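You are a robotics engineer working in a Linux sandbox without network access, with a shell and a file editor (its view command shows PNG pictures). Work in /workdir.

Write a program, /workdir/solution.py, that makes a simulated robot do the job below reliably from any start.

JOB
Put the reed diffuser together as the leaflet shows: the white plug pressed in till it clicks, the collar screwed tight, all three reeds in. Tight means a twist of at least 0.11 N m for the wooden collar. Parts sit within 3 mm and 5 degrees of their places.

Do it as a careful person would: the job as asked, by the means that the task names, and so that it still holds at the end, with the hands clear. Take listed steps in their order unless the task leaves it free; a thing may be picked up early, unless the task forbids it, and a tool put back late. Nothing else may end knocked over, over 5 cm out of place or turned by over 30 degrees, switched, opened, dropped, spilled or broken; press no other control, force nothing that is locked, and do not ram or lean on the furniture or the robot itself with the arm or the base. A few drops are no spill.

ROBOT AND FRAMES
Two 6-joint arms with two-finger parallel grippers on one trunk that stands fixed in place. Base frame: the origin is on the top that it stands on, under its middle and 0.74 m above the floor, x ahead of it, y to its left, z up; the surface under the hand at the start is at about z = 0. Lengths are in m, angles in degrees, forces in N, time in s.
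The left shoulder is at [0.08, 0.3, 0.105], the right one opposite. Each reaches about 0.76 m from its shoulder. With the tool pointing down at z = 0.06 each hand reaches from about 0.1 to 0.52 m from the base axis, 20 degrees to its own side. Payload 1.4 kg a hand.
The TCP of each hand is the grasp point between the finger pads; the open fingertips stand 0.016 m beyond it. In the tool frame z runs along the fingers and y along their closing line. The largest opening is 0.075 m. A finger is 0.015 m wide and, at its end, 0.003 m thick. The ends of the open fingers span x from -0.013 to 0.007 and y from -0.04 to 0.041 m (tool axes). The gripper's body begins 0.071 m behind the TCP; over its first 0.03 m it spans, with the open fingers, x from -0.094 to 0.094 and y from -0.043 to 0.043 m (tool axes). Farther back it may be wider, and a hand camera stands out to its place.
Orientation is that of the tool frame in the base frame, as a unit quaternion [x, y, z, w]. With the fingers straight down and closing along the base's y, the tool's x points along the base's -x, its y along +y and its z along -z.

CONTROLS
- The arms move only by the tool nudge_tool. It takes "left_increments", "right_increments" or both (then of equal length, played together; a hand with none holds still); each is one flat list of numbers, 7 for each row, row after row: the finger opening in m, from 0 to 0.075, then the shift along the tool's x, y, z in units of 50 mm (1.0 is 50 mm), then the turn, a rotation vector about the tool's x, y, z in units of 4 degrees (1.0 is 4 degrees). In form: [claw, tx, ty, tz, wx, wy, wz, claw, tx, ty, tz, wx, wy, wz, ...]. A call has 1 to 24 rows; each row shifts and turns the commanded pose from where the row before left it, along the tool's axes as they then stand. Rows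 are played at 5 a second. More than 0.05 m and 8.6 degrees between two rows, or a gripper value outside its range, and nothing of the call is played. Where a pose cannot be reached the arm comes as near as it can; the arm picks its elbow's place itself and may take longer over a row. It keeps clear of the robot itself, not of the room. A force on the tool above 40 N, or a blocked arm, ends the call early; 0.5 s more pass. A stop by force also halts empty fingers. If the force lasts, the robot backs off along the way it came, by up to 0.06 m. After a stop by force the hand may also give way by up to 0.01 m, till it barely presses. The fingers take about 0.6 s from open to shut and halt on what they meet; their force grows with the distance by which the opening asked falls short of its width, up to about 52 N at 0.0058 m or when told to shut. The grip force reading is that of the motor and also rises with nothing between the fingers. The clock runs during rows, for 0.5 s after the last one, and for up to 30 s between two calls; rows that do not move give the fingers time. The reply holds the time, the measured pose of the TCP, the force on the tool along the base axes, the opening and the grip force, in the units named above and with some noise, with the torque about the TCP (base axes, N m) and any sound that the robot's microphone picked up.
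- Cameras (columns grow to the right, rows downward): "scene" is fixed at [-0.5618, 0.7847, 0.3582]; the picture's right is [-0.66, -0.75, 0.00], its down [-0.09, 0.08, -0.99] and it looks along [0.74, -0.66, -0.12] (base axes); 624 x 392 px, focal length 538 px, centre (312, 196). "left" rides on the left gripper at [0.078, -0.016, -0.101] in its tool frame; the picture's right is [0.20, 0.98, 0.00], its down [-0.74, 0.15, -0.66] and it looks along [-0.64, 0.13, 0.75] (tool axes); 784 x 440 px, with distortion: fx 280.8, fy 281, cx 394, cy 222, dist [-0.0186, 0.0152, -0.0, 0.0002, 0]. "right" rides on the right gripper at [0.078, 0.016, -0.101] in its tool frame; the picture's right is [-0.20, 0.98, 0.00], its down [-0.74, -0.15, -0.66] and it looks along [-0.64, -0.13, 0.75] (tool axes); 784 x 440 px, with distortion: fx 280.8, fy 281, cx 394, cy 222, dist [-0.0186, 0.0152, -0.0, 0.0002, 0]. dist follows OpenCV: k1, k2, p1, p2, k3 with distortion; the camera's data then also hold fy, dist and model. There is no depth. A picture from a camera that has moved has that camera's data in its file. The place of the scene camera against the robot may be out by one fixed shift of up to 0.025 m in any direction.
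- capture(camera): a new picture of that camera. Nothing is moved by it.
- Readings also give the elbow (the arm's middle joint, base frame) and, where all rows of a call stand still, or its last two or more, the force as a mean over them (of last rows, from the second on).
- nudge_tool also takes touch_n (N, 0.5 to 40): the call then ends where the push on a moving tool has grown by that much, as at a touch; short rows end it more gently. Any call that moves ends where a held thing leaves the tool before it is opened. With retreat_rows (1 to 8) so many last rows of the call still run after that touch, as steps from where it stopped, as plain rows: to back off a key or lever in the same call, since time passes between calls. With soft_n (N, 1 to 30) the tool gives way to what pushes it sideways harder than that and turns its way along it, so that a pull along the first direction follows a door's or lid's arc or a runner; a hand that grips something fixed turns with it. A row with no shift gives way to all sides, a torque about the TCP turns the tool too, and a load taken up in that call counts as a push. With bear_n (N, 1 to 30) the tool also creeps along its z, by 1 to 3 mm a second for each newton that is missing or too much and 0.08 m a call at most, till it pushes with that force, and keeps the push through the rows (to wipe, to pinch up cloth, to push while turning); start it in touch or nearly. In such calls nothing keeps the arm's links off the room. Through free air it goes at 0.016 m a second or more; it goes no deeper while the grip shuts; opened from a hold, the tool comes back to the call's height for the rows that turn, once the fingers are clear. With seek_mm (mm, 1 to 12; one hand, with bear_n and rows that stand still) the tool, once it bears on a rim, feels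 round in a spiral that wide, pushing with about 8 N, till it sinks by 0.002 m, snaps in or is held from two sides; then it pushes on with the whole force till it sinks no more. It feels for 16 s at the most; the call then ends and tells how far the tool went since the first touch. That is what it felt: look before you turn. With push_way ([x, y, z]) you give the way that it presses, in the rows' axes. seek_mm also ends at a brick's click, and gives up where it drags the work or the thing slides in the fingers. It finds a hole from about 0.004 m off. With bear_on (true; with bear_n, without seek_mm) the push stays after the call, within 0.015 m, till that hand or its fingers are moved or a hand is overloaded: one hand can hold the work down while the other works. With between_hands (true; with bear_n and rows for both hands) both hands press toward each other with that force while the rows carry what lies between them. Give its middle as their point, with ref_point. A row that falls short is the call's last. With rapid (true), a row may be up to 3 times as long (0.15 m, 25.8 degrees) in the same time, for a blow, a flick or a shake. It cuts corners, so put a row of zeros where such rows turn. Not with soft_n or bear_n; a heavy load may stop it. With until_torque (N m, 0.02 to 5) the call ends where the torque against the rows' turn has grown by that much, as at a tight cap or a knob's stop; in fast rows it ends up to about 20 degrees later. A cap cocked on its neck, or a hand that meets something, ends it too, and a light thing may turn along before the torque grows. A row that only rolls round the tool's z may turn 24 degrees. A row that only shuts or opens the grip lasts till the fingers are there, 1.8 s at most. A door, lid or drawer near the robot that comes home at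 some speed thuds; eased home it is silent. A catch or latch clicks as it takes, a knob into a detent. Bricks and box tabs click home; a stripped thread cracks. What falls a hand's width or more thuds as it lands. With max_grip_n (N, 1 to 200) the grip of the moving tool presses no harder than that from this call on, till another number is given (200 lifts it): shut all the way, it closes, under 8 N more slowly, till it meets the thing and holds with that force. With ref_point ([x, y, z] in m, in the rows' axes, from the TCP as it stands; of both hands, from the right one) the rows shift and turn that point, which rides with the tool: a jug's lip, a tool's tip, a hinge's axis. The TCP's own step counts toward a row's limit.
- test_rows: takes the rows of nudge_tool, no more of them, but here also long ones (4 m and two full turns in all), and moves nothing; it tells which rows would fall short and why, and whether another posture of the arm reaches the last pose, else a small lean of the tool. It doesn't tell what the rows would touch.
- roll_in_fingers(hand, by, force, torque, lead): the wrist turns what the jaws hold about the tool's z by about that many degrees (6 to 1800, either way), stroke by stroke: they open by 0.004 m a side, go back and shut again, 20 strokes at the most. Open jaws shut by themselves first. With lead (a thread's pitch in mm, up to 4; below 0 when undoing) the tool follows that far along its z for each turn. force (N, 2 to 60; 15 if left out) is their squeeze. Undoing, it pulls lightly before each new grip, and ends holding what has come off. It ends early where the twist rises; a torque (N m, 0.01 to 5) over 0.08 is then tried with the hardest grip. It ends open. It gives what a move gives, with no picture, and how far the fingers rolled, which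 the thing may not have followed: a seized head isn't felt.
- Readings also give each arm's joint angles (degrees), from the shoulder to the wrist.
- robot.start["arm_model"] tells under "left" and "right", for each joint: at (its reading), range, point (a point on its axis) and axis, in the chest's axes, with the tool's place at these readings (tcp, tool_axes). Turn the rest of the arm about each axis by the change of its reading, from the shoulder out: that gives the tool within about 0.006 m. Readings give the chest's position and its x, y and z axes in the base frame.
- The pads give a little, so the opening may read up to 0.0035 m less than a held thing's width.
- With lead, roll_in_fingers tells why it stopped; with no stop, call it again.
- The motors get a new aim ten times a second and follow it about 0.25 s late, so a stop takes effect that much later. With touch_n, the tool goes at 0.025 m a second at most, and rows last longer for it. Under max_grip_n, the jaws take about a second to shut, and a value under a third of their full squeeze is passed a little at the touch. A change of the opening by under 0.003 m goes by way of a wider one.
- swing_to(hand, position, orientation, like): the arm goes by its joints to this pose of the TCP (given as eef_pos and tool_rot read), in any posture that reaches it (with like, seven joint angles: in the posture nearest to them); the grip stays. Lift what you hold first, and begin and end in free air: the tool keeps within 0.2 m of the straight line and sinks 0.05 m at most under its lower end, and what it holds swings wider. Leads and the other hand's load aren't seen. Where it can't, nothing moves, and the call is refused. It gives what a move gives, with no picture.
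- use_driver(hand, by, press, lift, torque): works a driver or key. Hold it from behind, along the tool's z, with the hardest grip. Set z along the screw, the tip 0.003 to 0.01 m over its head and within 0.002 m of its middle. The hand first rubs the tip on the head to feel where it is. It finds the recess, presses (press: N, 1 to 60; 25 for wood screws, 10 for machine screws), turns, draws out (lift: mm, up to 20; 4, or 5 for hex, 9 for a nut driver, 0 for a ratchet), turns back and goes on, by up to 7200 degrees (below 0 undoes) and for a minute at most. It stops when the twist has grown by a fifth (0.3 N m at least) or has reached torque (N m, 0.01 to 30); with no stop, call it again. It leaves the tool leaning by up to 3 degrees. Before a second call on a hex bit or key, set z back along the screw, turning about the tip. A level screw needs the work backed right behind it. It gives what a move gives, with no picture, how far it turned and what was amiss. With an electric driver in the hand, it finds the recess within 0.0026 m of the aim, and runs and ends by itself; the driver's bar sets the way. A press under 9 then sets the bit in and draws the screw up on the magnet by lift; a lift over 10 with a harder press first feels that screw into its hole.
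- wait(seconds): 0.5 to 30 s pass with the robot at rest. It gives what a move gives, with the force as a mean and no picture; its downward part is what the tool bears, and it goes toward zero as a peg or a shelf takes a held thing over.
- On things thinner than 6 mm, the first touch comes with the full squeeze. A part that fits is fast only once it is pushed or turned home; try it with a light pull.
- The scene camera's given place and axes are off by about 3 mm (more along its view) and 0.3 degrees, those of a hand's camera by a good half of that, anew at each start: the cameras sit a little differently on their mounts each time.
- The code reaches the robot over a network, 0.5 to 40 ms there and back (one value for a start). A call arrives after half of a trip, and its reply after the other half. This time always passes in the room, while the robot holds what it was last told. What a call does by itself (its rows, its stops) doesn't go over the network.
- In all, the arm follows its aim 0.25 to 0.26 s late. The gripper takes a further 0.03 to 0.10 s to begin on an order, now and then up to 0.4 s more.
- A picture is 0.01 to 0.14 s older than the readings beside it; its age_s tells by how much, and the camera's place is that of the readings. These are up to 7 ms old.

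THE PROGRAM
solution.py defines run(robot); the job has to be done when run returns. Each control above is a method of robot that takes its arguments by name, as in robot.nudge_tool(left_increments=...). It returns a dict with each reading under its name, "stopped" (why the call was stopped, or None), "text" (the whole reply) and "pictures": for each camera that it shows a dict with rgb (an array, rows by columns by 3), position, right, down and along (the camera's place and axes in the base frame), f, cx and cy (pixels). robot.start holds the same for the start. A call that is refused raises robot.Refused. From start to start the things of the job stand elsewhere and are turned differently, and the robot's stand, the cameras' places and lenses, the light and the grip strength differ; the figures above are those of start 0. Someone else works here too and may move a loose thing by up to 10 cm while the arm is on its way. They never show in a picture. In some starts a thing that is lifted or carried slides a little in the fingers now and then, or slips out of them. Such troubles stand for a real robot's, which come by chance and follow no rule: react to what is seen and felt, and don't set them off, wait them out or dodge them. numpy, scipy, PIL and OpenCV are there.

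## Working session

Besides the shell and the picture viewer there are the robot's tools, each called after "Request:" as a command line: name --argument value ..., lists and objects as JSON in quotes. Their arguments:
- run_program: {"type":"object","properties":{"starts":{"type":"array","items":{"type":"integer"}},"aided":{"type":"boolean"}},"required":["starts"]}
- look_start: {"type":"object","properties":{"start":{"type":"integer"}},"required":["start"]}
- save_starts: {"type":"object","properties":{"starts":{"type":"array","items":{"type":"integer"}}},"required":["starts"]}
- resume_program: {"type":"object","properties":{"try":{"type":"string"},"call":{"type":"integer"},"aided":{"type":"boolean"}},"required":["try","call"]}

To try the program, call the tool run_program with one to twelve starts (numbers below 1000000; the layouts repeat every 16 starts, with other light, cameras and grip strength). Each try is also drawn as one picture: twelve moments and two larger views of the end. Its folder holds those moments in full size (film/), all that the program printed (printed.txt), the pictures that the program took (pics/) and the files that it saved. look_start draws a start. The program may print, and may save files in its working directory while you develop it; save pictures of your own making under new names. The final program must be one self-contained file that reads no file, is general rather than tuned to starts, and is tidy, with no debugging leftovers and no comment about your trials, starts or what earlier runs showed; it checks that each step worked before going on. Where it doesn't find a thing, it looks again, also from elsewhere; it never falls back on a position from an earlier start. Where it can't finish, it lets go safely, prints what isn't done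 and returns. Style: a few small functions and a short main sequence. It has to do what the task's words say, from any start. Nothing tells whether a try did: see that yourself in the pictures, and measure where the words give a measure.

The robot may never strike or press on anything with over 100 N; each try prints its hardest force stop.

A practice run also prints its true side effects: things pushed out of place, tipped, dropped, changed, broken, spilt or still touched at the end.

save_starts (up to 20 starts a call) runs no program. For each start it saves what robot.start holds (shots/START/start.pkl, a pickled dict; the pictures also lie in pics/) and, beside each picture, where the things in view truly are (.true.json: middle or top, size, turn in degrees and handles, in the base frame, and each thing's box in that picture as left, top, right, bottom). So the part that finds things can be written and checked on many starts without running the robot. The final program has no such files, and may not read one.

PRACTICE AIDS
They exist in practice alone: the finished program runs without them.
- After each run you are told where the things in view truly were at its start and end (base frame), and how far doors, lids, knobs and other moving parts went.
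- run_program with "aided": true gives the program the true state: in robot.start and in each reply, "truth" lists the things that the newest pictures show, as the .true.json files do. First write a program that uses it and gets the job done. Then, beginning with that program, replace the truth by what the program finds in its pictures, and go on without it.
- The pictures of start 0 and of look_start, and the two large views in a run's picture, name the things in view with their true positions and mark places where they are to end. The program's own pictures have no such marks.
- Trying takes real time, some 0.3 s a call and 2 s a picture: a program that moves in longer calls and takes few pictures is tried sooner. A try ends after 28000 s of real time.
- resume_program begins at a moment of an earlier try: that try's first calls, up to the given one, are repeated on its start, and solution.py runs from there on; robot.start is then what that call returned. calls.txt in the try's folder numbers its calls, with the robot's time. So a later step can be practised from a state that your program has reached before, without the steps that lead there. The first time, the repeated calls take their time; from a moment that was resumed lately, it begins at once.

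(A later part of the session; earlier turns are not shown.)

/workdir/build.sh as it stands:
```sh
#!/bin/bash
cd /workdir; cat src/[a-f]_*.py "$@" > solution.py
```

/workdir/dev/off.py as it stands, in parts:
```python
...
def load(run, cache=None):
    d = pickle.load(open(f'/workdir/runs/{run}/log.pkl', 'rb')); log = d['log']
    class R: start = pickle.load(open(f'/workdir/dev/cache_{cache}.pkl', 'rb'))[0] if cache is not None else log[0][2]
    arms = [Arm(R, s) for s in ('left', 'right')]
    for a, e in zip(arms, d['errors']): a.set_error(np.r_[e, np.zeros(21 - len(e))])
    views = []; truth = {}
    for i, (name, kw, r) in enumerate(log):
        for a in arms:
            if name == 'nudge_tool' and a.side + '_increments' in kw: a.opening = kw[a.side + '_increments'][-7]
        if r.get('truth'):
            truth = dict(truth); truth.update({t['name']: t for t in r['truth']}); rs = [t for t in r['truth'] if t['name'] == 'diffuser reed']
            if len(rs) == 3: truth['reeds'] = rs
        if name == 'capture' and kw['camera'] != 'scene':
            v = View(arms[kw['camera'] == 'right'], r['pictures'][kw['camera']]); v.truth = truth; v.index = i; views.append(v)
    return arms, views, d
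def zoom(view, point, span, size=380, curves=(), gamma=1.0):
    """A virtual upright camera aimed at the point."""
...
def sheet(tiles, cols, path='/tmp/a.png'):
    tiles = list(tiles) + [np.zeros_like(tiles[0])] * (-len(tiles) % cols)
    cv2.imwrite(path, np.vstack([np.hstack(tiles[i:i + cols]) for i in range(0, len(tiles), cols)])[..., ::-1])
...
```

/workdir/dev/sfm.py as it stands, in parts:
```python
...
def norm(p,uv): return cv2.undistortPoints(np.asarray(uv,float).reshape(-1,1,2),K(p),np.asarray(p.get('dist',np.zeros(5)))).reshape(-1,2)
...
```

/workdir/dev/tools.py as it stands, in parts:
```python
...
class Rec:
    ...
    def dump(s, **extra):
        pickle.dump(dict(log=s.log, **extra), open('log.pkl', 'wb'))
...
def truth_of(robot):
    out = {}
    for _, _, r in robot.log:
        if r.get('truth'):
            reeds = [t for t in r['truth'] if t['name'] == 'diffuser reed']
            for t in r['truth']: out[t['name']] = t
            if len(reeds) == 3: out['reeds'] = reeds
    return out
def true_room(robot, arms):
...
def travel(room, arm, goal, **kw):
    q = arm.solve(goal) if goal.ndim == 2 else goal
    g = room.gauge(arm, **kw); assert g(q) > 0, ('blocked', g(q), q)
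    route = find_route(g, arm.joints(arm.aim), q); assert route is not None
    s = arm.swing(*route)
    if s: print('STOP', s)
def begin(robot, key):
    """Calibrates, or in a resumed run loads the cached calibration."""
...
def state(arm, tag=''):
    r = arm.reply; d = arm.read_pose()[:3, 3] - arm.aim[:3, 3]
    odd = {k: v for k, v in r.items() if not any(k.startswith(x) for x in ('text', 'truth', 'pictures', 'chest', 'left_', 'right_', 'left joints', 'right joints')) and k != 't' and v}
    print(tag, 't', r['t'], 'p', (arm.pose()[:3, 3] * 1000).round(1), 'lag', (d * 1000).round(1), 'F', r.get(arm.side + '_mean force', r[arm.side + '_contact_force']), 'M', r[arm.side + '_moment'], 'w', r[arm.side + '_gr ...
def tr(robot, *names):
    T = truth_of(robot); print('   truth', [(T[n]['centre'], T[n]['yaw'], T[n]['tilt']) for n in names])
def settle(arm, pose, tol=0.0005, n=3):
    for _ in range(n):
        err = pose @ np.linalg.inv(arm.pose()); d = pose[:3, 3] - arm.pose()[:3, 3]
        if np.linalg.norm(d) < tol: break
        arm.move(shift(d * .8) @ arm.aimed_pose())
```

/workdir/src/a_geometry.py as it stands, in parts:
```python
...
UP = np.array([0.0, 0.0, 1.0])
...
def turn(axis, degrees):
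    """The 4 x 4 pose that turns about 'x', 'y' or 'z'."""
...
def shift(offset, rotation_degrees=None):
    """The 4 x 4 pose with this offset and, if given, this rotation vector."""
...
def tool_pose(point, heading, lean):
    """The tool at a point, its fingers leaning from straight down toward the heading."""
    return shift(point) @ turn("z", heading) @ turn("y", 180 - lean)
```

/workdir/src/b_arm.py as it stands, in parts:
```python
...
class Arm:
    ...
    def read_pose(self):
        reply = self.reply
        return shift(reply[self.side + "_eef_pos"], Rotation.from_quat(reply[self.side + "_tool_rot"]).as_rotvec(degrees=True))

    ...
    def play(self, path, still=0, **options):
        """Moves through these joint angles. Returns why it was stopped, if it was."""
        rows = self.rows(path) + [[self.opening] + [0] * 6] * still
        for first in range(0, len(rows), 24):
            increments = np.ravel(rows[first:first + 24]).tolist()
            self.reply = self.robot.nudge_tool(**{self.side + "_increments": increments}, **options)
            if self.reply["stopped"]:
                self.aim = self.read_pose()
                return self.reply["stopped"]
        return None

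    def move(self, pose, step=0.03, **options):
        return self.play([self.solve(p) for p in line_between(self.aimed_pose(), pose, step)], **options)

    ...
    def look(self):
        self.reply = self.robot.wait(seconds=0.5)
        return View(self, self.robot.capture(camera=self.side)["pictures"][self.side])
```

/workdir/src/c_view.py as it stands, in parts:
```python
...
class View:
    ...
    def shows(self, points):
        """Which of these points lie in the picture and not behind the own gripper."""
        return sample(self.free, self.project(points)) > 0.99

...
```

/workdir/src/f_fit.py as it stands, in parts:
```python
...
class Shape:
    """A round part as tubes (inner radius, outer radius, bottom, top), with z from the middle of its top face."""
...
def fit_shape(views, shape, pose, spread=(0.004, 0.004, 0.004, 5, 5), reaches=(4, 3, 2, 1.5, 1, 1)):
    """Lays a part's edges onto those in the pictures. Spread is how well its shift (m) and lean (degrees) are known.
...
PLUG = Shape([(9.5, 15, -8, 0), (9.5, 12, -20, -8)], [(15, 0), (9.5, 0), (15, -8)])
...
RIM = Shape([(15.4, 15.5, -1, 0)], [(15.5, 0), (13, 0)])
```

```bash
cd /workdir; ls runs/005_start9 runs/005_start9/film; ls runs/005_start9/pics | tail -30; python3 - <<'E'
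import pickle
d=pickle.load(open('runs/005_start9/log.pkl','rb'))
for n,kw,r in d['log'][-40:]:
    if n=='nudge_tool': print(r['text'][:1500]); print('-----'); 
E
```

```text
runs/005_start9:
calls.txt
film
film.png
log.pkl
pics
printed.txt
solution.py

runs/005_start9/film:
00_0s.png
01_12s.png
02_22s.png
03_36s.png
04_43s.png
05_55s.png
06_61s.png
07_86s.png
08_91s.png
09_103s.png
10_109s.png
11_120s.png
065_right.json
065_right.png
070_right.json
070_right.png
074_left.json
074_left.png
079_left.json
079_left.png
082_left.json
082_left.png
086_left.json
086_left.png
089_right.json
089_right.png
095_left.json
095_left.png
097_right.json
097_right.png
101_right.json
101_right.png
104_right.json
104_right.png
107_right.json
107_right.png
111_right.json
111_right.png
114_right.json
114_right.png
117_right.json
117_right.png
t: 92.7
left_eef_pos: [0.3163, 0.0793, 0.0322]
left_tool_rot: [0.027, 0.999, -0.011, -0.013]
left_contact_force: [1.0, -2.2, 1.1]
left_moment: [0.05, 0.02, 0.0]
left_gripper_width: 0.0501
left_grip_force: 0.0
left_joint angles: [35.8, 25.7, 0.0, 94.6, 60.3, 88.1, 32.7]
left_elbow: [0.1708, 0.2237, 0.3396]
right_eef_pos: [0.2164, -0.1045, 0.1823]
right_tool_rot: [-0.606, 0.743, 0.217, 0.185]
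right_contact_force: [1.0, -0.5, 1.2]
right_moment: [-0.02, -0.02, -0.02]
right_gripper_width: 0.0751
right_grip_force: 0.1
right_joint angles: [40.7, -17.6, 0.0, 108.5, 65.6, 66.0, -32.6]
right_elbow: [0.0147, -0.3408, 0.3564]
left joints allow a turn about the tool's z of: [160.0, -80.0]
chest position: [-0.0002, -0.0, 0.105]
chest axes: [[1.0, 0.0, 0.0], [0.0, 1.0, 0.0], [0.0, 0.0, 1.0]]
-----
t: 93.4
left_eef_pos: [0.3168, 0.0796, 0.0316]
left_tool_rot: [0.026, 1.0, -0.01, -0.014]
left_contact_force: [-1.5, 1.4, -1.3]
left_moment: [0.04, -0.02, 0.02]
left_gripper_width: 0.0501
left_grip_force: 0.0
left_joint angles: [35.7, 25.9, 0.0, 94.5, 60.3, 88.1, 32.7]
left_elbow: [0.1718, 0.22, 0.3443]
right_eef_pos: [0.2164, -0.1045, 0.1823]
right_tool_rot: [-0.606, 0.743, 0.217, 0.185]
right_contact_force: [0.2, 0.4, -0.5]
right_moment: [-0.03, 0.01, 0.0]
right_gripper_width: 0.0751
right_grip_force: 0.0
right_joint angles: [40.7, -17.6, 0.0, 108.5, 65.6, 66.0, -32.6]
right_elbow: [0.0147, -0.3408, 0.3564]
left joints allow a turn about the tool's z of: [160.0, -80.0]
chest position: [-0.0002, -0.0, 0.105]
chest axes: [[1.0, 0.0, 0.0], [0.0, 1.0, 0.0], [0.0, 0.0, 1.0]]
-----
t: 94.1
left_eef_pos: [0.3181, 0.0792, 0.0316]
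left_tool_rot: [0.026, 1.0, -0.011, -0.013]
left_contact_force: [-2.6, 1.6, 0.6]
left_moment: [0.0, 0.0, 0.02]
left_gripper_width: 0.0501
left_grip_force: 0.0
left_joint angles: [35.6, 26.1, 0.0, 94.2, 60.3, 88.1, 32.6]
left_elbow: [0.1697, 0.2199, 0.3415]
right_eef_pos: [0.2164, -0.1045, 0.1823]
right_tool_rot: [-0.606, 0.743, 0.217, 0.185]
right_contact_force: [0.3, -0.2, -0.2]
right_moment: [-0.02, -0.03, 0.0]
right_gripper_width: 0.0751
right_grip_force: 0.1
right_joint angles: [40.7, -17.6, 0.0, 108.5, 65.6, 66.0, -32.6]
right_elbow: [0.0147, -0.3408, 0.3564]
left joints allow a turn about the tool's z of: [160.0, -80.0]
chest position: [-0.0002, -0.0, 0.105]
chest axes: [[1.0, 0.0, 0.0], [0.0, 1.0, 0.0], [0.0, 0.0, 1.0]]
-----
t: 97.8
left_eef_pos: [0.3181, 0.0787, 0.0315]
left_tool_rot: [0.026, 1.0, -0.011, -0.013]
left_contact_force: [0.4, 0.5, -0.1]
left_mean force: [-0.34, 0.27, 0.16]
left_moment: [-0.02, 0.02, -0.03]
left_gripper_width: 0.0288
left_grip_force: 28.8
left_joint angles: [35.6, 26.1, 0.0, 94.1, 60.3, 88.1, 32.6]
left_elbow: [0.1697, 0.2199, 0.3415]
right_eef_pos: [0.2164, -0.1044, 0.1822]
right_tool_rot: [-0.606, 0.743, 0.217, 0.185]
right_contact_force: [0.5, -0.7, 0.0]
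right_mean force: [0.35, -0.51, 0.35]
right_moment: [-0.04, 0.01, 0.01]
right_gripper_width: 0.0751
right_grip_force: 0.2
right_joint angles: [40.7, -17.6, 0.0, 108.5, 65.6, 66.0, -32.6]
right_elbow: [0.0147, -0.3408, 0.3564]
left joints allow a turn about the tool's z of: [160.0, -80.0]
chest position: [-0.0002, -0.0, 0.105]
chest axes: [[1.0, 0.0, 0.0], [0.0, 1.0, 0.0], [0.0, 0.0, 1.0]]
-----
t: 99.2
left_eef_pos: [0.3176, 0.0797, 0.141]
left_tool_rot: [0.026, 1.0, -0.011, -0.013]
left_contact_force: [-4.2, 3.6, -2.6]
left_moment: [0.01, -0.02, 0.0]
left_gripper_width: 0.0288
left_grip_force: 28.2
left_joint angles: [35.6, 24.0, 0.0, 72.1, 84.5, 88.1, 32.6]
left_elbow: [0.1609, 0.2261, 0.347]
right_eef_pos: [0.2164, -0.1044, 0.1822]
right_tool_rot: [-0.606, 0.743, 0.217, 0.185]
right_contact_force: [0.6, -1.1, 1.0]
right_moment: [-0.04, 0.0, 0.02]
right_gripper_width: 0.0751
right_grip_force: 0.1
right_joint angles: [40.7, -17.6, 0.0, 108.5, 65.6, 66.0, -32.6]
right_elbow: [0.0147, -0.3408, 0.3564]
left joints allow a turn about the tool's z of: [160.0, -80.0]
chest position: [-0.0002, -0.0, 0.105]
chest axes: [[1.0, 0.0, 0.0], [0.0, 1.0, 0.0], [0.0, 0.0, 1.0]]
-----
t: 101.0
left_eef_pos: [0.2101, 0.043, 0.1419]
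left_tool_rot: [0.327, 0.945, -0.013, -0.016]
left_contact_force: [1.9, 3.5, -0.4]
left_moment: [0.02, -0.05, 0.02]
left_gripper_width: 0.0288
left_grip_force: 28.7
left_joint angles: [55.9, 15.4, 0.0, 83.5, 81.7, 87.7, 17.7]
left_elbow: [0.1103, 0.2254, 0.3621]
left hand out of reach, approached as far as the arm can: row 6 (row 6: the arm would meet the other arm; short by 0.013 m and 4.0 degrees)
right_eef_pos: [0.2088, -0.1099, 0.1804]
right_tool_rot: [-0.605, 0.747, 0.22, 0.166]
right_contact_force: [-1.9, -3.1, 0.5]
right_moment: [0.23, -0.37, -0.01]
right_gripper_width: 0.0745
right_grip_force: 0.1
right_joint angles: [40.7, -17.7, 0.0, 108.5, 67.8, 65.7, -32.6]
right_elbow: [0.0143, -0.338, 0.3601]
left joints allow a turn about the tool's z of: [0.0, -100.0]
the left forearm leant on something, up to 9 N
chest position: [-0.0002, -0.0, 0.105]
chest axes: [[1.0, 0.0, 0.0], [0.0, 1.0, 0.0], [0.0, 0.0, 1.0]]
-----
t: 104.1
left_eef_pos: [0.2111, 0.0399, 0.1377]
left_tool_rot: [0.296, 0.955, -0.018, -0.01]
left_contact_force: [1.9, -2.5, 1.9]
left_moment: [-0.06, -0.06, 0.01]
left_gripper_width: 0.0288
left_grip_force: 28.3
left_joint angles: [55.5, 14.9, 0.0, 85.0, 79.8, 87.7, 21.1]
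left_elbow: [0.1111, 0.2297, 0.3599]
right_eef_pos: [0.2088, -0.1097, 0.1801]
right_tool_rot: [-0.604, 0.749, 0.219, 0.165]
right_contact_force: [-1.1, -1.6, -1.1]
right_moment: [-0.06, 0.09, 0.02]
right_gripper_width: 0.0748
right_grip_force: 0.0
right_joint angles: [40.8, -17.6, 0.0, 108.5, 67.8, 65.7, -32.3]
right_elbow: [0.0144, -0.3385, 0.3557]
left joints allow a turn about the tool's z of: [0.0, -100.0]
chest position: [-0.0002, -0.0, 0.105]
chest axes: [[1.0, 0.0, 0.0], [0.0, 1.0, 0.0], [0.0, 0.0, 1.0]]
-----
t: 104.9
left_eef_pos: [0.211, 0.0395, 0.1372]
left_tool_rot: [0.295, 0.955, -0.019, -0.009]
left_contact_force: [3.0, -2.2, -0.2]
left_moment: [-0.14, -0.13, 0.03]
left_gripper_width: 0.0288
left_grip_force: 29.0
left_joint angles: [55.6, 14.7, 0.0, 85.3, 79.4, 87.7, 21.3]
left_elbow: [0.1116, 0.2276, 0.3607]
left hand out of reach, approached as far as the arm can: row 1 (row 1: the arm would meet the other arm; short by 0.009 m and 0.0 degrees)
right_eef_pos: [0.2087, -0.1097, 0.1801]
right_tool_rot: [-0.603, 0.749, 0.22, 0.165]
right_contact_force: [-1.6, -0.5, 0.1]
right_moment: [-0.13, -0.04, 0.05]
right_gripper_width: 0.0748
right_grip_force: 0.0
right_joint angles: [40.8, -17.6, 0.0, 108.5, 67.8, 65.7, -32.3]
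right_elbow: [0.0144, -0.3385, 0.3557]
left joints allow a turn about the tool's z of: [0.0, -100.0]
chest position: [-0.0002, -0.0, 0.105]
chest axes: [[1.0, 0.0, 0.0], [0.0, 1.0, 0.0], [0.0, 0.0, 1.0]]
-----
t: 105.6
left_eef_pos: [0.2109, 0.0394, 0.137]
left_tool_rot: [0.295, 0.955, -0.019, -0.009]
left_contact_force: [2.6, -0.6, 2.0]
left_moment: [-0.07, -0.11, -0.01]
left_gripper_width: 0.0288
left_grip_force: 28.6
left_joint angles: [55.6, 14.7, 0.0, 85.3, 79.4, 87.7, 21.3]
left_elbow: [0.1116, 0.2276, 0.3607]
left hand out of reach, approached as far as the arm can: row 1 (row 1: the arm would meet the other arm; short by 0.011 m and 0.0 degrees)
right_eef_pos: [0.2087, -0.1097, 0.18]
right_tool_rot: [-0.603, 0.749, 0.22, 0.165]
right_contact_force: [-1.0, -1.3, -0.7]
right_moment: [-0.01, -0.03, 0.02]
right_gripper_width: 0.0748
right_grip_force: 0.0
right_joint angles: [40.8, -17.6, 0.0, 108.5, 67.8, 65.7, -32.3]
right_elbow: [0.0144, -0.3385, 0.3557]
left joints allow a turn about the tool's z of: [0.0, -100.0]
chest position: [-0.0002, -0.0, 0.105]
chest axes: [[1.0, 0.0, 0.0], [0.0, 1.0, 0.0], [0.0, 0.0, 1.0]]
-----
t: 106.3
left_eef_pos: [0.2109, 0.0394, 0.137]
left_tool_rot: [0.295, 0.955, -0.019, -0.009]
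left_contact_force: [2.3, -2.3, 1.0]
left_moment: [-0.11, -0.09, -0.02]
left_gripper_width: 0.0288
left_grip_force: 28.7
left_joint angles: [55.6, 14.7, 0.0, 85.3, 79.4, 87.7, 21.3]
left_elbow: [0.1116, 0.2276, 0.3607]
left hand out of reach, approached as far as the arm can: row 1 (row 1: the arm would meet the other arm; short by 0.011 m and 0.0 degrees)
right_eef_pos: [0.2087, -0.1097, 0.18]
right_tool_rot: [-0.603, 0.749, 0.22, 0.165]
right_contact_force: [-1.2, -1.7, 0.1]
right_moment: [-0.01, -0.05, -0.02]
right_gripper_width: 0.0748
right_grip_force: 0.0
right_joint angles: [40.8, -17.6, 0.0, 108.5, 67.8, 65.7, -32.3]
right_elbow: [0.0144, -0.3385, 0.3557]
left joints allow a turn about the tool's z of: [0.0, -100.0]
chest position: [-0.0002, -0.0, 0.105]
chest axes: [[1.0, 0.0, 0.0], [0.0, 1.0, 0.0], [0.0, 0.0, 1.0]]
-----
t: 109.3
left_eef_pos: [0.2109, 0.0394, 0.1368]
left_tool_rot: [0.295, 0.955, -0.019, -0.009]
left_contact_force: [2.9, -1.5, 2.4]
left_moment: [-0.07, -0.05, 0.01]
left_gripper_width: 0.0288
left_grip_force: 28.6
left_joint angles: [55.6, 14.7, 0.0, 85.3, 79.3, 87.7, 21.3]
left_elbow: [0.1116, 0.2276, 0.3607]
left hand out of reach, approached as far as the arm can: row 1 (row 1: the arm would meet the robot's body; short by 0.0 m and 0.0 degrees)
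right_eef_pos: [0.2086, -0.1097, 0.1799]
right_tool_rot: [-0.603, 0.749, 0.22, 0.165]
right_contact_force: [-1.1, -1.3, -1.6]
right_moment: [0.07, 0.03, -0.01]
right_gripper_width: 0.0748
right_grip_force: 0.0
right_joint angles: [40.8, -17.6, 0.0, 108.6, 67.8, 65.7, -32.3]
right_elbow: [0.0144, -0.3385, 0.3557]
left joints allow a turn about the tool's z of: [0.0, -100.0]
chest position: [-0.0002, -0.0, 0.105]
chest axes: [[1.0, 0.0, 0.0], [0.0, 1.0, 0.0], [0.0, 0.0, 1.0]]
-----
t: 111.1
left_eef_pos: [0.2114, 0.039, 0.1359]
left_tool_rot: [0.295, 0.955, -0.02, -0.007]
left_contact_force: [1.8, -0.8, 1.9]
left_moment: [-0.1, -0.09, 0.0]
left_gripper_width: 0.0288
left_grip_force: 27.9
left_joint angles: [55.6, 14.7, 0.0, 85.6, 79.0, 87.7, 21.3]
left_elbow: [0.1116, 0.2276, 0.3607]
left hand out of reach, approached as far as the arm can: row 1 (row 1: the arm would meet the robot's body; short by 0.0 m and 0.0 degrees)
right_eef_pos: [0.2084, -0.11, 0.1795]
right_tool_rot: [-0.602, 0.75, 0.219, 0.164]
right_contact_force: [-0.4, -1.6, -0.7]
right_moment: [0.0, 0.07, -0.02]
right_gripper_width: 0.0748
right_grip_force: 0.0
right_joint angles: [40.8, -17.6, 0.0, 108.6, 67.8, 65.7, -32.2]
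right_elbow: [0.0144, -0.3385, 0.3557]
left joints allow a turn about the tool's z of: [0.0, -100.0]
chest position: [-0.0002, -0.0, 0.105]
chest axes: [[1.0, 0.0, 0.0], [0.0, 1.0, 0.0], [0.0, 0.0, 1.0]]
-----
t: 112.9
left_eef_pos: [0.2114, 0.0388, 0.1349]
left_tool_rot: [0.295, 0.955, -0.021, -0.006]
left_contact_force: [-0.7, 3.8, -1.1]
left_moment: [-0.15, -0.09, -0.01]
left_gripper_width: 0.0288
left_grip_force: 28.9
left_joint angles: [55.6, 14.5, 0.0, 86.0, 78.5, 87.7, 21.3]
left_elbow: [0.111, 0.2281, 0.36]
left hand out of reach, approached as far as the arm can: row 1 (row 1: the arm would meet the robot's body; short by 0.0 m and 0.0 degrees)
right_eef_pos: [0.2083, -0.1099, 0.1795]
right_tool_rot: [-0.602, 0.75, 0.219, 0.164]
right_contact_force: [-1.5, 0.2, -0.8]
right_moment: [-0.12, 0.02, 0.04]
right_gripper_width: 0.0748
right_grip_force: 0.0
right_joint angles: [40.8, -17.6, 0.0, 108.6, 67.8, 65.7, -32.2]
right_elbow: [0.0144, -0.3385, 0.3557]
left joints allow a turn about the tool's z of: [0.0, -100.0]
chest position: [-0.0002, -0.0, 0.105]
chest axes: [[1.0, 0.0, 0.0], [0.0, 1.0, 0.0], [0.0, 0.0, 1.0]]
-----
t: 114.8
left_eef_pos: [0.2115, 0.0385, 0.1344]
left_tool_rot: [0.295, 0.955, -0.022, -0.005]
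left_contact_force: [1.6, 0.0, 2.6]
left_moment: [-0.09, -0.06, -0.02]
left_gripper_width: 0.0288
left_grip_force: 28.8
left_joint angles: [55.6, 14.5, 0.0, 86.1, 78.3, 87.7, 21.3]
left_elbow: [0.111, 0.2281, 0.36]
left hand out of reach, approached as far as the arm can: row 1 (row 1: the arm would meet the robot's body; short by 0.0 m and 0.0 degrees)
right_eef_pos: [0.2082, -0.1101, 0.1794]
right_tool_rot: [-0.602, 0.75, 0.22, 0.163]
right_contact_force: [-2.2, -1.0, -2.1]
right_moment: [0.05, 0.06, -0.01]
right_gripper_width: 0.0748
right_grip_force: 0.0
right_joint angles: [40.8, -17.6, 0.0, 108.6, 67.9, 65.7, -32.2]
right_elbow: [0.0144, -0.3385, 0.3557]
left joints allow a turn about the tool's z of: [0.0, -100.0]
chest position: [-0.0002, -0.0, 0.105]
chest axes: [[1.0, 0.0, 0.0], [0.0, 1.0, 0.0], [0.0, 0.0, 1.0]]
-----
t: 116.6
left_eef_pos: [0.2114, 0.0386, 0.1344]
left_tool_rot: [0.295, 0.955, -0.022, -0.005]
left_contact_force: [2.0, -0.1, 2.4]
left_moment: [-0.16, -0.11, -0.03]
left_gripper_width: 0.0288
left_grip_force: 28.7
left_joint angles: [55.6, 14.5, 0.0, 86.1, 78.3, 87.7, 21.3]
left_elbow: [0.111, 0.2281, 0.36]
left hand out of reach, approached as far as the arm can: row 1 (row 1: the arm would meet the robot's body; short by 0.0 m and 0.0 degrees)
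right_eef_pos: [0.2081, -0.1101, 0.1793]
right_tool_rot: [-0.602, 0.75, 0.22, 0.163]
right_contact_force: [-2.4, -1.3, -1.5]
right_moment: [0.03, 0.04, 0.03]
right_gripper_width: 0.0748
right_grip_force: 0.1
right_joint angles: [40.8, -17.6, 0.0, 108.6, 67.9, 65.7, -32.2]
right_elbow: [0.0144, -0.3385, 0.3557]
left joints allow a turn about the tool's z of: [0.0, -100.0]
chest position: [-0.0002, -0.0, 0.105]
chest axes: [[1.0, 0.0, 0.0], [0.0, 1.0, 0.0], [0.0, 0.0, 1.0]]
-----
t: 118.4
left_eef_pos: [0.2113, 0.0387, 0.1341]
left_tool_rot: [0.295, 0.955, -0.022, -0.006]
left_contact_force: [1.1, 1.0, 2.3]
left_moment: [-0.09, -0.08, -0.03]
left_gripper_width: 0.0288
left_grip_force: 28.8
left_joint angles: [55.6, 14.5, 0.0, 86.2, 78.3, 87.7, 21.3]
left_elbow: [0.111, 0.2281, 0.36]
left hand out of reach, approached as far as the arm can: row 1 (row 1: the arm would meet the robot's body; short by 0.0 m and 0.0 degrees)
right_eef_pos: [0.2081, -0.1101, 0.1792]
right_tool_rot: [-0.602, 0.75, 0.22, 0.163]
right_contact_force: [-1.9, -1.4, -2.3]
right_moment: [0.02, 0.02, -0.01]
right_gripper_width: 0.0748
right_grip_force: 0.1
right_joint angles: [40.8, -17.6, 0.0, 108.6, 67.9, 65.7, -32.2]
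right_elbow: [0.0144, -0.3385, 0.3557]
left joints allow a turn about the tool's z of: [0.0, -100.0]
chest position: [-0.0002, -0.0, 0.105]
chest axes: [[1.0, 0.0, 0.0], [0.0, 1.0, 0.0], [0.0, 0.0, 1.0]]
-----
```

View /workdir/runs/005_start9/film/09_103s.png

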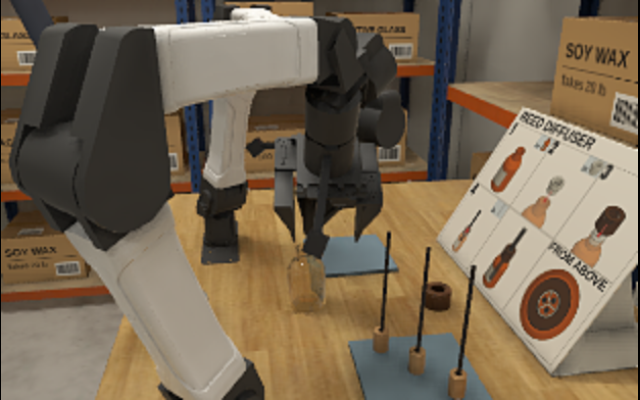

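View /workdir/runs/005_start9/film.png

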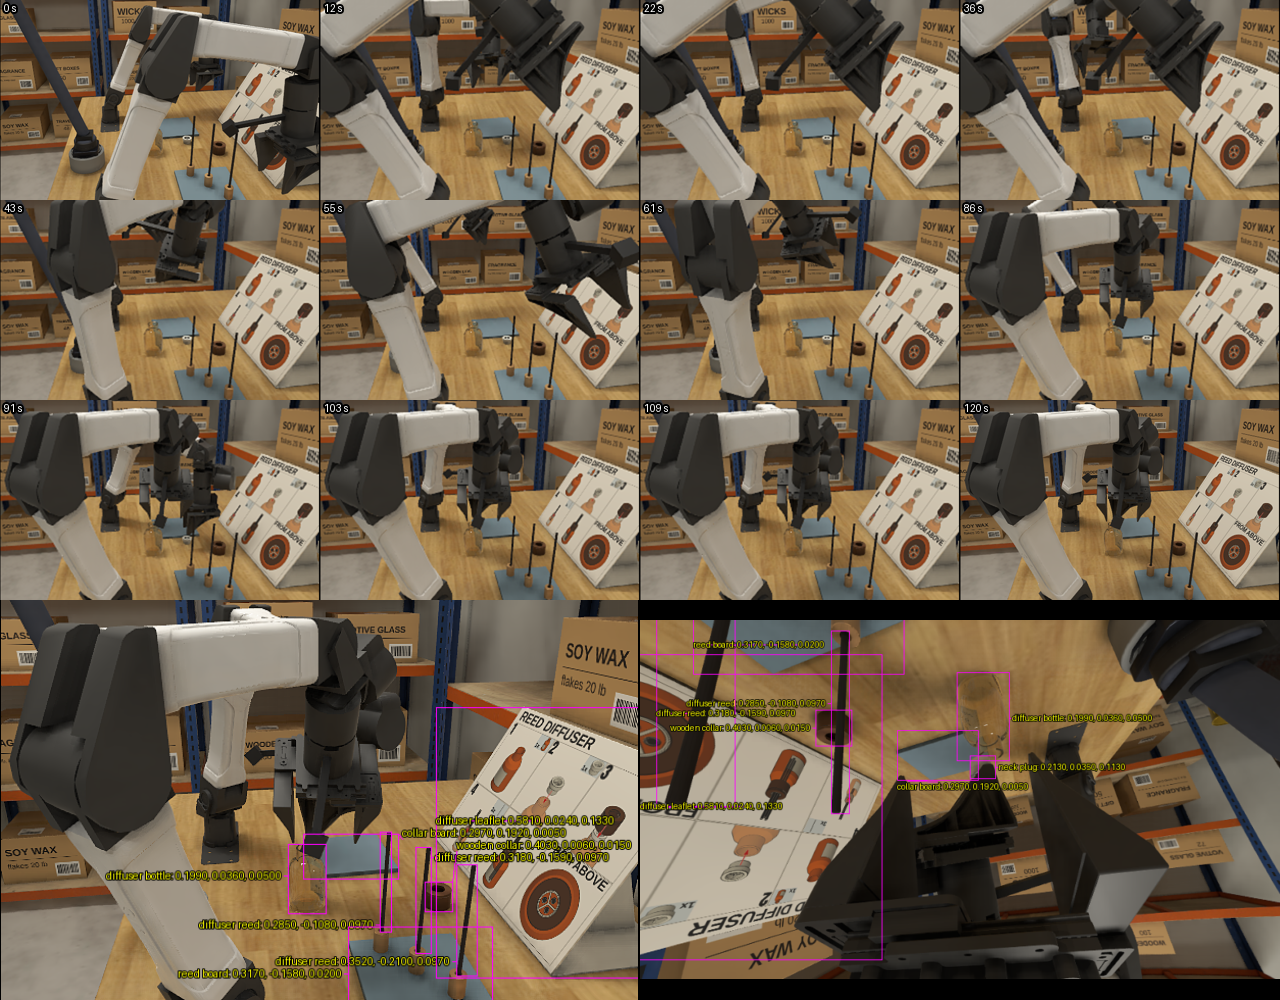

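```bash
cd /workdir; python3 - <<'E'
s=open('src/b_arm.py').read()
s=s.replace('''            if self.reply["stopped"]:
                self.aim = self.read_pose()
                return self.reply["stopped"]
''','''            stop = self.reply["stopped"] or self.reply.get(self.side + " hand out of reach, approached as far as the arm can")
            if stop:
                self.aim = self.read_pose()
                return stop
''')
open('src/b_arm.py','w').write(s)
E
cat > dev/x4.py <<'E'
def peek(arm, opening):
    o = arm.opening; arm.opening = opening; v = arm.look(); arm.opening = o; return v
def run(robot):
    robot, arms = begin(robot, 9); L, R = arms
    room = true_room(robot, arms); T = truth_of(robot); off = np.array([.007, .003, 0])
    try:
        c = np.array([*T['neck plug']['centre'][:2], .02]) + off
        b = np.array([*T['diffuser bottle']['centre'][:2], .1]) + off
        L.opening = 0.05
        travel(room, L, tool_pose(c + UP * 0.04, 0, 0)); v = L.look()
        P, q = fit_shape([v], PLUG, shift(c), (.004, .004, .001, .5, .5)); print('plug', P[:3, 3], q)
        G = tool_pose(P[:3, 3] + UP * 0.009, 0, 0); L.move(G, step=.01); settle(L, G)
        L.opening = 0.0; L.play([], still=5, max_grip_n=45); state(L, 'shut')
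        L.move(shift(UP * 0.11) @ G)
        G = tool_pose(b + UP * 0.04, -40, 0); print(L.move(G)); state(L)
        v = peek(L, .03); tr(robot, 'neck plug', 'diffuser bottle')
        P, q = fit_shape([v], PLUG, v.tool @ shift([0, 0, .0105]) @ turn('x', 180)); H = np.linalg.inv(v.tool) @ P; print('in hand', H[:3, 2:].T.ravel(), q, P[:3, 2:].T.ravel())
        B, q = fit_shape([v], RIM, shift(b), (.004, .004, .001, .5, .5)); print('rim', B[:3, 3], q)
        G = shift(B[:3, 3] + UP * .023 - P[:3, 3]) @ v.tool; L.move(G); settle(L, G); state(L); v = peek(L, .03); tr(robot, 'neck plug', 'diffuser bottle')
        P, q = fit_shape([v], PLUG, v.tool @ H); B, q2 = fit_shape([v], RIM, B, (.004, .004, .001, .5, .5)); print(P[:3, 3], q, B[:3, 3], q2)
        for f in (3, 6, 10, 15, 20, 30):
            s = L.play([], still=8, bear_n=f); state(L, f'bear {f}'); peek(L, .03); tr(robot, 'neck plug', 'diffuser bottle')
    finally:
        robot.dump(errors=[a.error for a in arms])
E
./build.sh dev/tools.py dev/x4.py
```

```text
(no output)
```

Request:
resume_program --try "005_start9" --call 56 --aided true

```text
start 9: the program ran to its end; ended at 112 s after 36 calls; force stops 0; side effects: reed plug is still touched; picture: runs/006_start9/film.png
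truly, at the start (base frame, m): diffuser bottle middle [0.199, 0.036, 0.05], turned 112.0 degrees; diffuser reed middle [0.285, -0.108, 0.097], turned -91.0 degrees; diffuser reed middle [0.318, -0.159, 0.097], turned -91.0 degrees; diffuser reed middle [0.352, -0.21, 0.097], turned -91.0 degrees; neck plug middle [0.319, 0.079, 0.01], turned 81.0 degrees; wooden collar middle [0.403, 0.006, 0.015], turned 14.0 degrees; collar board middle [0.297, 0.192, 0.005], turned -89.0 degrees; reed board middle [0.317, -0.158, 0.02], turned -91.0 degrees; diffuser leaflet middle [0.581, 0.024, 0.133], turned -90.0 degrees
truly, at the end (base frame, m): diffuser bottle middle [0.199, 0.037, 0.05], turned 112.0 degrees; diffuser reed middle [0.285, -0.108, 0.097], turned -91.0 degrees; diffuser reed middle [0.318, -0.159, 0.097], turned -91.0 degrees; diffuser reed middle [0.352, -0.21, 0.097], turned -91.0 degrees; neck plug middle [0.199, 0.037, 0.098], turned 41.0 degrees; wooden collar middle [0.403, 0.006, 0.015], turned 14.0 degrees; collar board middle [0.297, 0.192, 0.005], turned -89.0 degrees; reed board middle [0.317, -0.158, 0.02], turned -91.0 degrees; diffuser leaflet middle [0.581, 0.024, 0.133], turned -90.0 degrees
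plug [0.3264 0.0837 0.0199] 0.8629032258064516
shut t 83.8 p [326.9  83.3  29.6] lag [1.9 1.4 0.8] F [-0.23, 0.35, 0.11] M [0.02, 0.0, -0.03] w 0.0287 40.2 
None
 t 86.9 p [207.3  39.7 141.1] lag [1.3 0.7 1. ] F [2.3, -4.5, 0.1] M [0.01, 0.02, 0.01] w 0.0287 40.4 
   truth [([0.197, 0.037, 0.121], 41.0, 0), ([0.199, 0.036, 0.05], 112.0, 0)]
in hand [ 0.0043  0.022  -0.9997  0.0006 -0.0004  0.0115] 0.8613861386138614 [0.0078 0.0209 0.9998 0.2069 0.0392 0.1301]
rim [0.2084 0.0389 0.0999] 0.5520833333333334
 t 91.1 p [209.3  38.7 134.3] lag [ 1.9 -0.1  0.9] F [2.1, -1.6, 0.7] M [-0.01, 0.08, 0.01] w 0.0287 40.6 
   truth [([0.2, 0.036, 0.115], 41.0, 0), ([0.199, 0.036, 0.05], 112.0, 0)]
[0.2094 0.0389 0.123 ] 0.8235294117647058 [0.2084 0.0387 0.0996] 0.40425531914893614
bear 3 t 94.4 p [208.8  38.7 124.9] lag [ 1.3 -0.2 -8.5] F [1.96, -3.1, 1.8] M [0.03, -0.01, -0.02] w 0.0287 40.2 
   truth [([0.2, 0.036, 0.105], 41.0, 0), ([0.199, 0.036, 0.05], 112.0, 0)]
bear 6 t 97.7 p [208.4  38.7 117.5] lag [  0.9  -0.2 -15.9] F [2.04, -3.11, 4.89] M [0.1, -0.03, -0.01] w 0.0287 40.5 {'heard': 'snap'}
   truth [([0.199, 0.036, 0.098], 41.0, 0), ([0.199, 0.036, 0.05], 112.0, 0)]
bear 10 t 100.9 p [208.6  39.  117.1] lag [  1.1   0.1 -16.3] F [0.95, -0.82, 10.0] M [0.07, -0.08, -0.04] w 0.0287 41.0 
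   truth [([0.199, 0.036, 0.098], 41.0, 0), ([0.199, 0.036, 0.05], 112.0, 0)]
bear 15 t 104.1 p [208.4  39.1 116.6] lag [  0.9   0.2 -16.8] F [1.29, -1.18, 15.13] M [0.07, -0.03, -0.02] w 0.0287 40.6 
   truth [([0.199, 0.036, 0.098], 41.0, 0), ([0.199, 0.036, 0.05], 112.0, 0)]
bear 20 t 107.4 p [208.3  39.4 116.2] lag [  0.8   0.5 -17.2] F [1.87, -2.07, 20.19] M [0.11, -0.11, -0.03] w 0.0287 40.5 
   truth [([0.199, 0.037, 0.098], 41.0, 0), ([0.199, 0.037, 0.05], 112.0, 0)]
bear 30 t 110.7 p [206.7  40.9 111.4] lag [ -0.9   2.  -22. ] F [2.4, -2.35, 27.99] M [0.15, -0.21, -0.05] w 0.0287 40.2 
   truth [([0.199, 0.037, 0.098], 41.0, 0), ([0.199, 0.037, 0.05], 112.0, 0)]
```

```bash
cd /workdir; python3 - <<'E'
import pickle
d=pickle.load(open('runs/006_start9/log.pkl','rb'))
for n,kw,r in d['log']:
    if n=='nudge_tool' and kw.get('bear_n') in (6,30): print({k:v for k,v in r.items() if k not in('text','truth','pictures') and not k.startswith('right')}); print('-----')
print(d['log'][-1][2]['truth'])
E
cat runs/006_start9/calls.txt | tail -40
cat > /tmp/v.py <<'E'
exec(open('/workdir/dev/off.py').read())
arms, views, d = load('006_start9', 9)
sheet([zoom(v, [.208,.039,.11], .07, 400, gamma=.8) for v in views[1:7]], 3)
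E
python3 /tmp/v.py
```

```text
{'stopped': None, 't': 97.7, 'left_eef_pos': [0.2001, 0.0378, 0.1206], 'left_tool_rot': [0.363, 0.932, -0.013, -0.014], 'left_contact_force': [2.4, -2.3, 7.4], 'left_mean force': [2.04, -3.11, 4.89], 'left_moment': [0.1, -0.03, -0.01], 'left_gripper_width': 0.0287, 'left_grip_force': 40.5, 'left_joint angles': [58.4, 14.9, 0.0, 88.9, 76.5, 87.8, 15.8], 'left_elbow': [0.1051, 0.2239, 0.3569], "left joints allow a turn about the tool's z of": [140.0, -100.0], 'chest position': [-0.0002, -0.0, 0.105], 'chest axes': [[1.0, 0.0, 0.0], [0.0, 1.0, 0.0], [0.0, 0.0, 1.0]], 'heard': 'snap'}
-----
{'stopped': None, 't': 110.7, 'left_eef_pos': [0.1983, 0.04, 0.1145], 'left_tool_rot': [0.36, 0.933, -0.016, -0.011], 'left_contact_force': [2.2, -3.4, 29.5], 'left_mean force': [2.4, -2.35, 27.99], 'left_moment': [0.15, -0.21, -0.05], 'left_gripper_width': 0.0287, 'left_grip_force': 40.2, 'left_joint angles': [58.4, 13.9, 0.0, 91.5, 74.5, 87.8, 16.2], 'left_elbow': [0.107, 0.2343, 0.3596], "left joints allow a turn about the tool's z of": [140.0, -100.0], 'chest position': [-0.0002, -0.0, 0.105], 'chest axes': [[1.0, 0.0, 0.0002], [0.0, 1.0, 0.0], [-0.0002, 0.0, 1.0]]}
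-----
[{'name': 'diffuser bottle', 'centre': [0.199, 0.037, 0.05], 'size': [0.058, 0.058, 0.1], 'yaw': 112.0, 'tilt': 0, 'foot_top_z': [0.0, 0.1]}, {'name': 'diffuser reed', 'centre': [0.285, -0.108, 0.097], 'size': [0.005, 0.005, 0.175], 'yaw': -91.0, 'tilt': 1, 'foot_top_z': [0.009, 0.184]}, {'name': 'diffuser reed', 'centre': [0.318, -0.159, 0.097], 'size': [0.005, 0.005, 0.175], 'yaw': -91.0, 'tilt': 1, 'foot_top_z': [0.009, 0.184]}, {'name': 'diffuser reed', 'centre': [0.352, -0.21, 0.097], 'size': [0.005, 0.005, 0.175], 'yaw': -91.0, 'tilt': 1, 'foot_top_z': [0.009, 0.184]}, {'name': 'neck plug', 'centre': [0.199, 0.037, 0.098], 'size': [0.03, 0.03, 0.02], 'yaw': 41.0, 'tilt': 0, 'foot_top_z': [0.088, 0.108]}, {'name': 'wooden collar', 'centre': [0.403, 0.006, 0.015], 'size': [0.043, 0.043, 0.029], 'yaw': 14.0, 'tilt': 0, 'foot_top_z': [0.0, 0.029]}, {'name': 'collar board', 'centre': [0.297, 0.192, 0.005], 'size': [0.15, 0.15, 0.009], 'yaw': -89.0, 'tilt': 0, 'foot_top_z': [0.0, 0.009]}, {'name': 'reed board', 'centre': [0.317, -0.158, 0.02], 'size': [0.15, 0.15, 0.039], 'yaw': -91.0, 'tilt': 0, 'foot_top_z': [0.0, 0.039]}, {'name': 'diffuser leaflet', 'centre': [0.581, 0.024, 0.133], 'size': [0.42, 0.193, 0.265], 'yaw': -90.0, 'tilt': 0, 'foot_top_z': [0.0, 0.265]}]
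53 69.2 s nudge_tool
54 70.3 s wait
55 70.3 s capture
56 73.3 s nudge_tool
57 74.4 s wait
58 77.6 s nudge_tool
59 78.7 s wait
60 78.7 s capture
61 80.2 s nudge_tool
62 80.9 s nudge_tool
63 81.7 s nudge_tool
64 83.8 s nudge_tool
65 85.2 s nudge_tool
66 86.9 s nudge_tool
67 87.9 s wait
68 88.0 s capture
69 88.8 s nudge_tool
70 89.6 s nudge_tool
71 90.3 s nudge_tool
72 91.1 s nudge_tool
73 92.1 s wait
74 92.2 s capture
75 94.4 s nudge_tool
76 95.5 s wait
77 95.5 s capture
78 97.7 s nudge_tool
79 98.7 s wait
80 98.7 s capture
81 100.9 s nudge_tool
82 101.9 s wait
83 102.0 s capture
84 104.1 s nudge_tool
85 105.2 s wait
86 105.2 s capture
87 107.4 s nudge_tool
88 108.4 s wait
89 108.5 s capture
90 110.7 s nudge_tool
91 111.7 s wait
92 111.7 s captureTraceback (most recent call last):
  File "/tmp/v.py", line 2, in <module>
    arms, views, d = load('006_start9', 9)
                     ~~~~^^^^^^^^^^^^^^^^^
  File "<string>", line 18, in load
KeyError: 'pictures'
```

View /tmp/a.png

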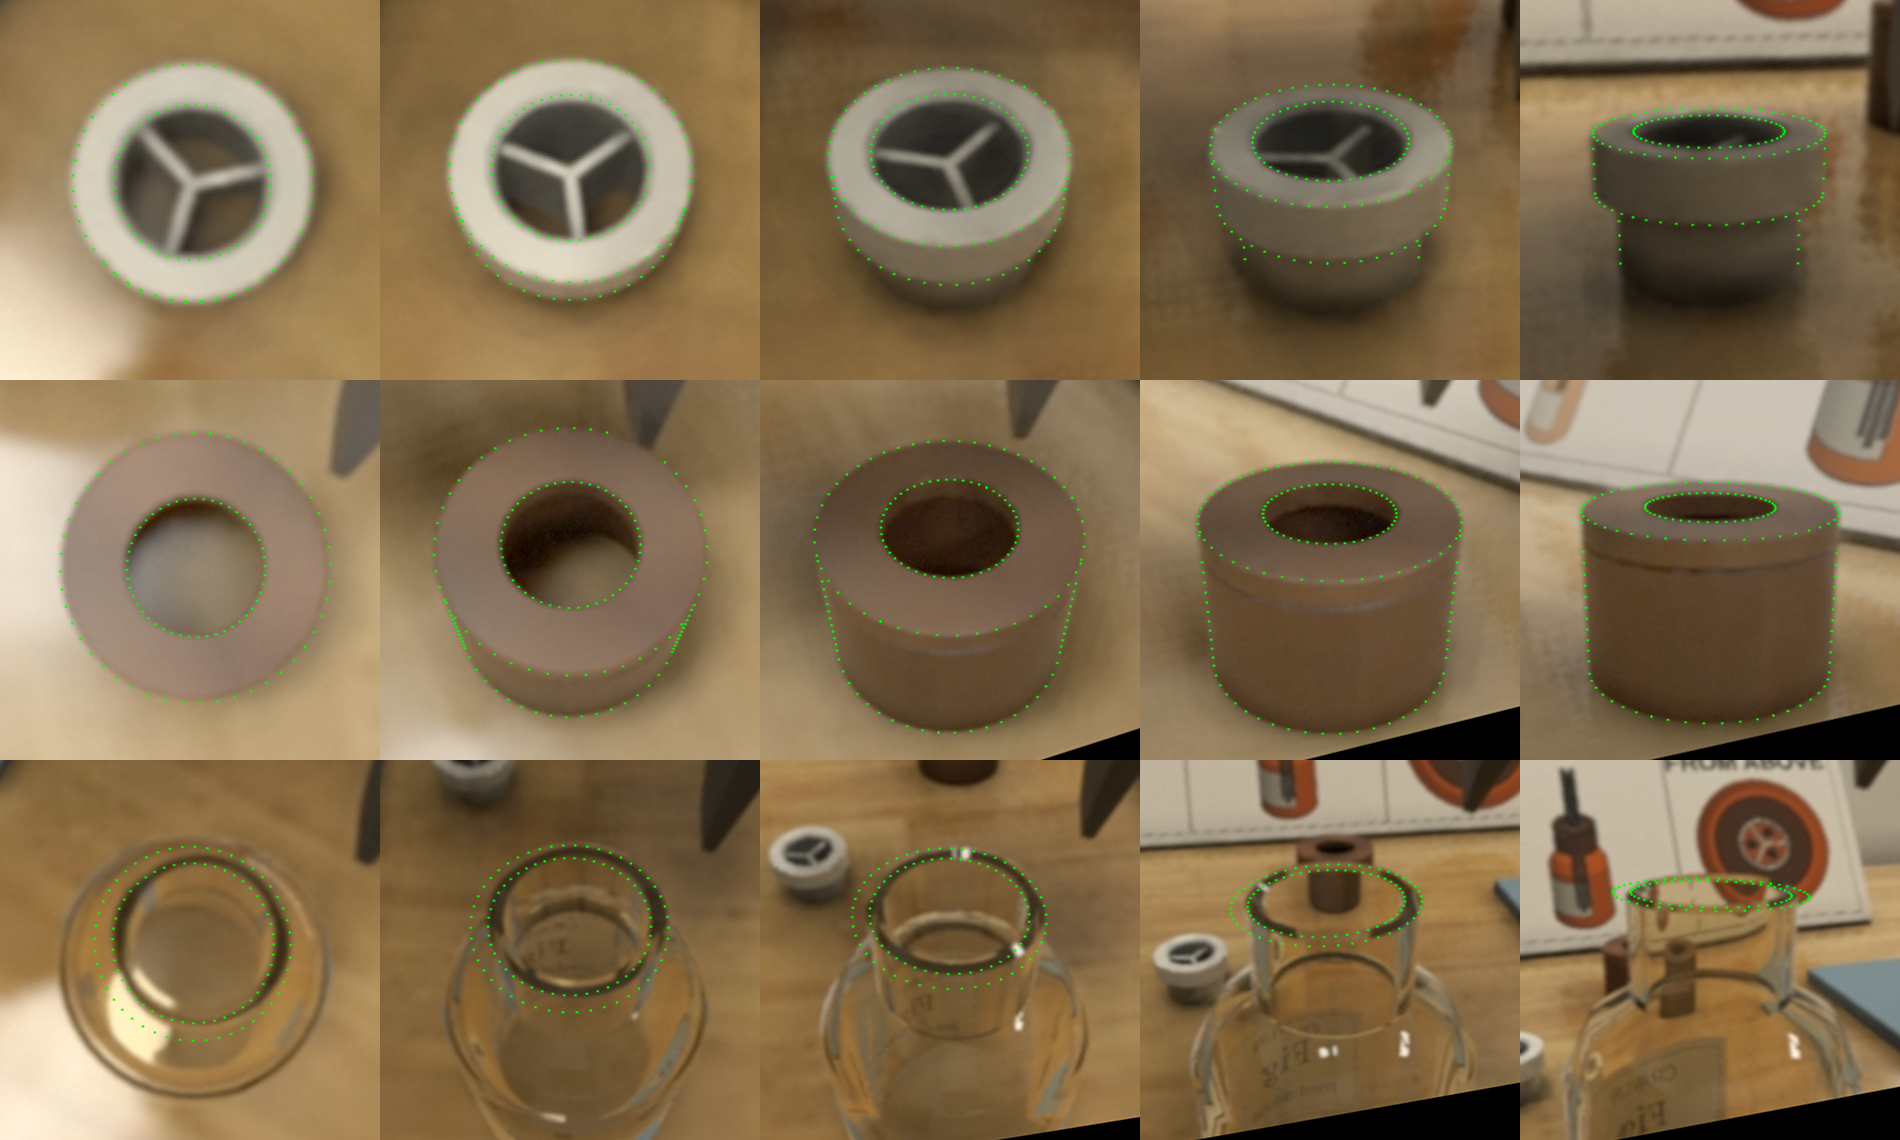

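```bash
cd /workdir; sed -i "s/if name == 'capture' and kw\['camera'\] != 'scene':/if name == 'capture' and kw['camera'] != 'scene' and 'pictures' in r:/" dev/off.py
cat > /tmp/v.py <<'E'
exec(open('/workdir/dev/off.py').read())
arms, views, d = load('004_start9')
b=np.array([.2075,.039,.1])
vs=[v for v in views[18:] if np.linalg.norm(v.origin-b)<.16 and v.shows(b[None])[0]]
print(len(vs))
for ro,ri in ((15.5,13),(14.5,12.5),(14.5,12),(14,12),(14,12.5),(13.5,12),(14,11.5)):
    S=Shape([(15.4,15.5,-1,0)][:0]+[(0.1,0.2,-1,0)],[(ro,0),(ri,0)])
    out=[fit_shape([v],S,shift(b),(.004,.004,.001,.5,.5)) for v in vs]
    print(ro,ri,[(tuple((P[:3,3]*1000).round(1).tolist()),round(float(q),2)) for P,q in out])
arms, views, d = load('006_start9', 9)
sheet([zoom(v, [.208,.039,.11], .07, 400, gamma=.8) for v in views[1:7]], 3)
E
python3 /tmp/v.py
```

```text
5
15.5 13 [((206.5, 39.1, 99.6), 0.62), ((207.3, 38.5, 99.1), 0.68), ((208.4, 38.7, 98.7), 0.81), ((208.1, 38.8, 99.8), 0.81), ((207.0, 39.6, 100.3), 0.58)]
14.5 12.5 [((207.7, 39.1, 99.9), 0.65), ((206.9, 38.5, 100.5), 0.72), ((205.4, 39.1, 101.6), 0.89), ((204.2, 39.4, 101.7), 0.68), ((206.3, 40.4, 100.6), 0.67)]
14.5 12 [((207.4, 38.5, 100.3), 0.57), ((207.1, 39.2, 100.2), 0.48), ((204.8, 39.1, 102.2), 0.68), ((202.4, 39.6, 102.7), 0.77), ((208.4, 39.0, 100.3), 0.61)]
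14 12 [((206.8, 38.1, 100.4), 0.64), ((207.1, 38.7, 100.9), 0.53), ((207.7, 38.9, 100.5), 0.68), ((206.8, 38.0, 100.1), 0.47), ((208.6, 38.4, 100.1), 0.56)]
14 12.5 [((207.5, 38.8, 100.5), 0.61), ((207.1, 38.6, 100.4), 0.74), ((207.8, 38.8, 100.2), 0.77), ((205.4, 39.1, 100.9), 0.47), ((207.6, 38.8, 100.1), 0.66)]
13.5 12 [((206.8, 38.8, 99.7), 0.46), ((206.7, 39.2, 100.8), 0.53), ((205.7, 39.1, 102.2), 0.71), ((207.0, 39.8, 100.4), 0.42), ((207.0, 39.2, 100.4), 0.69)]
14 11.5 [((206.7, 38.0, 100.6), 0.55), ((207.3, 39.8, 100.1), 0.51), ((207.6, 38.9, 100.6), 0.72), ((206.0, 37.7, 100.7), 0.56), ((208.7, 38.3, 100.1), 0.62)]
```

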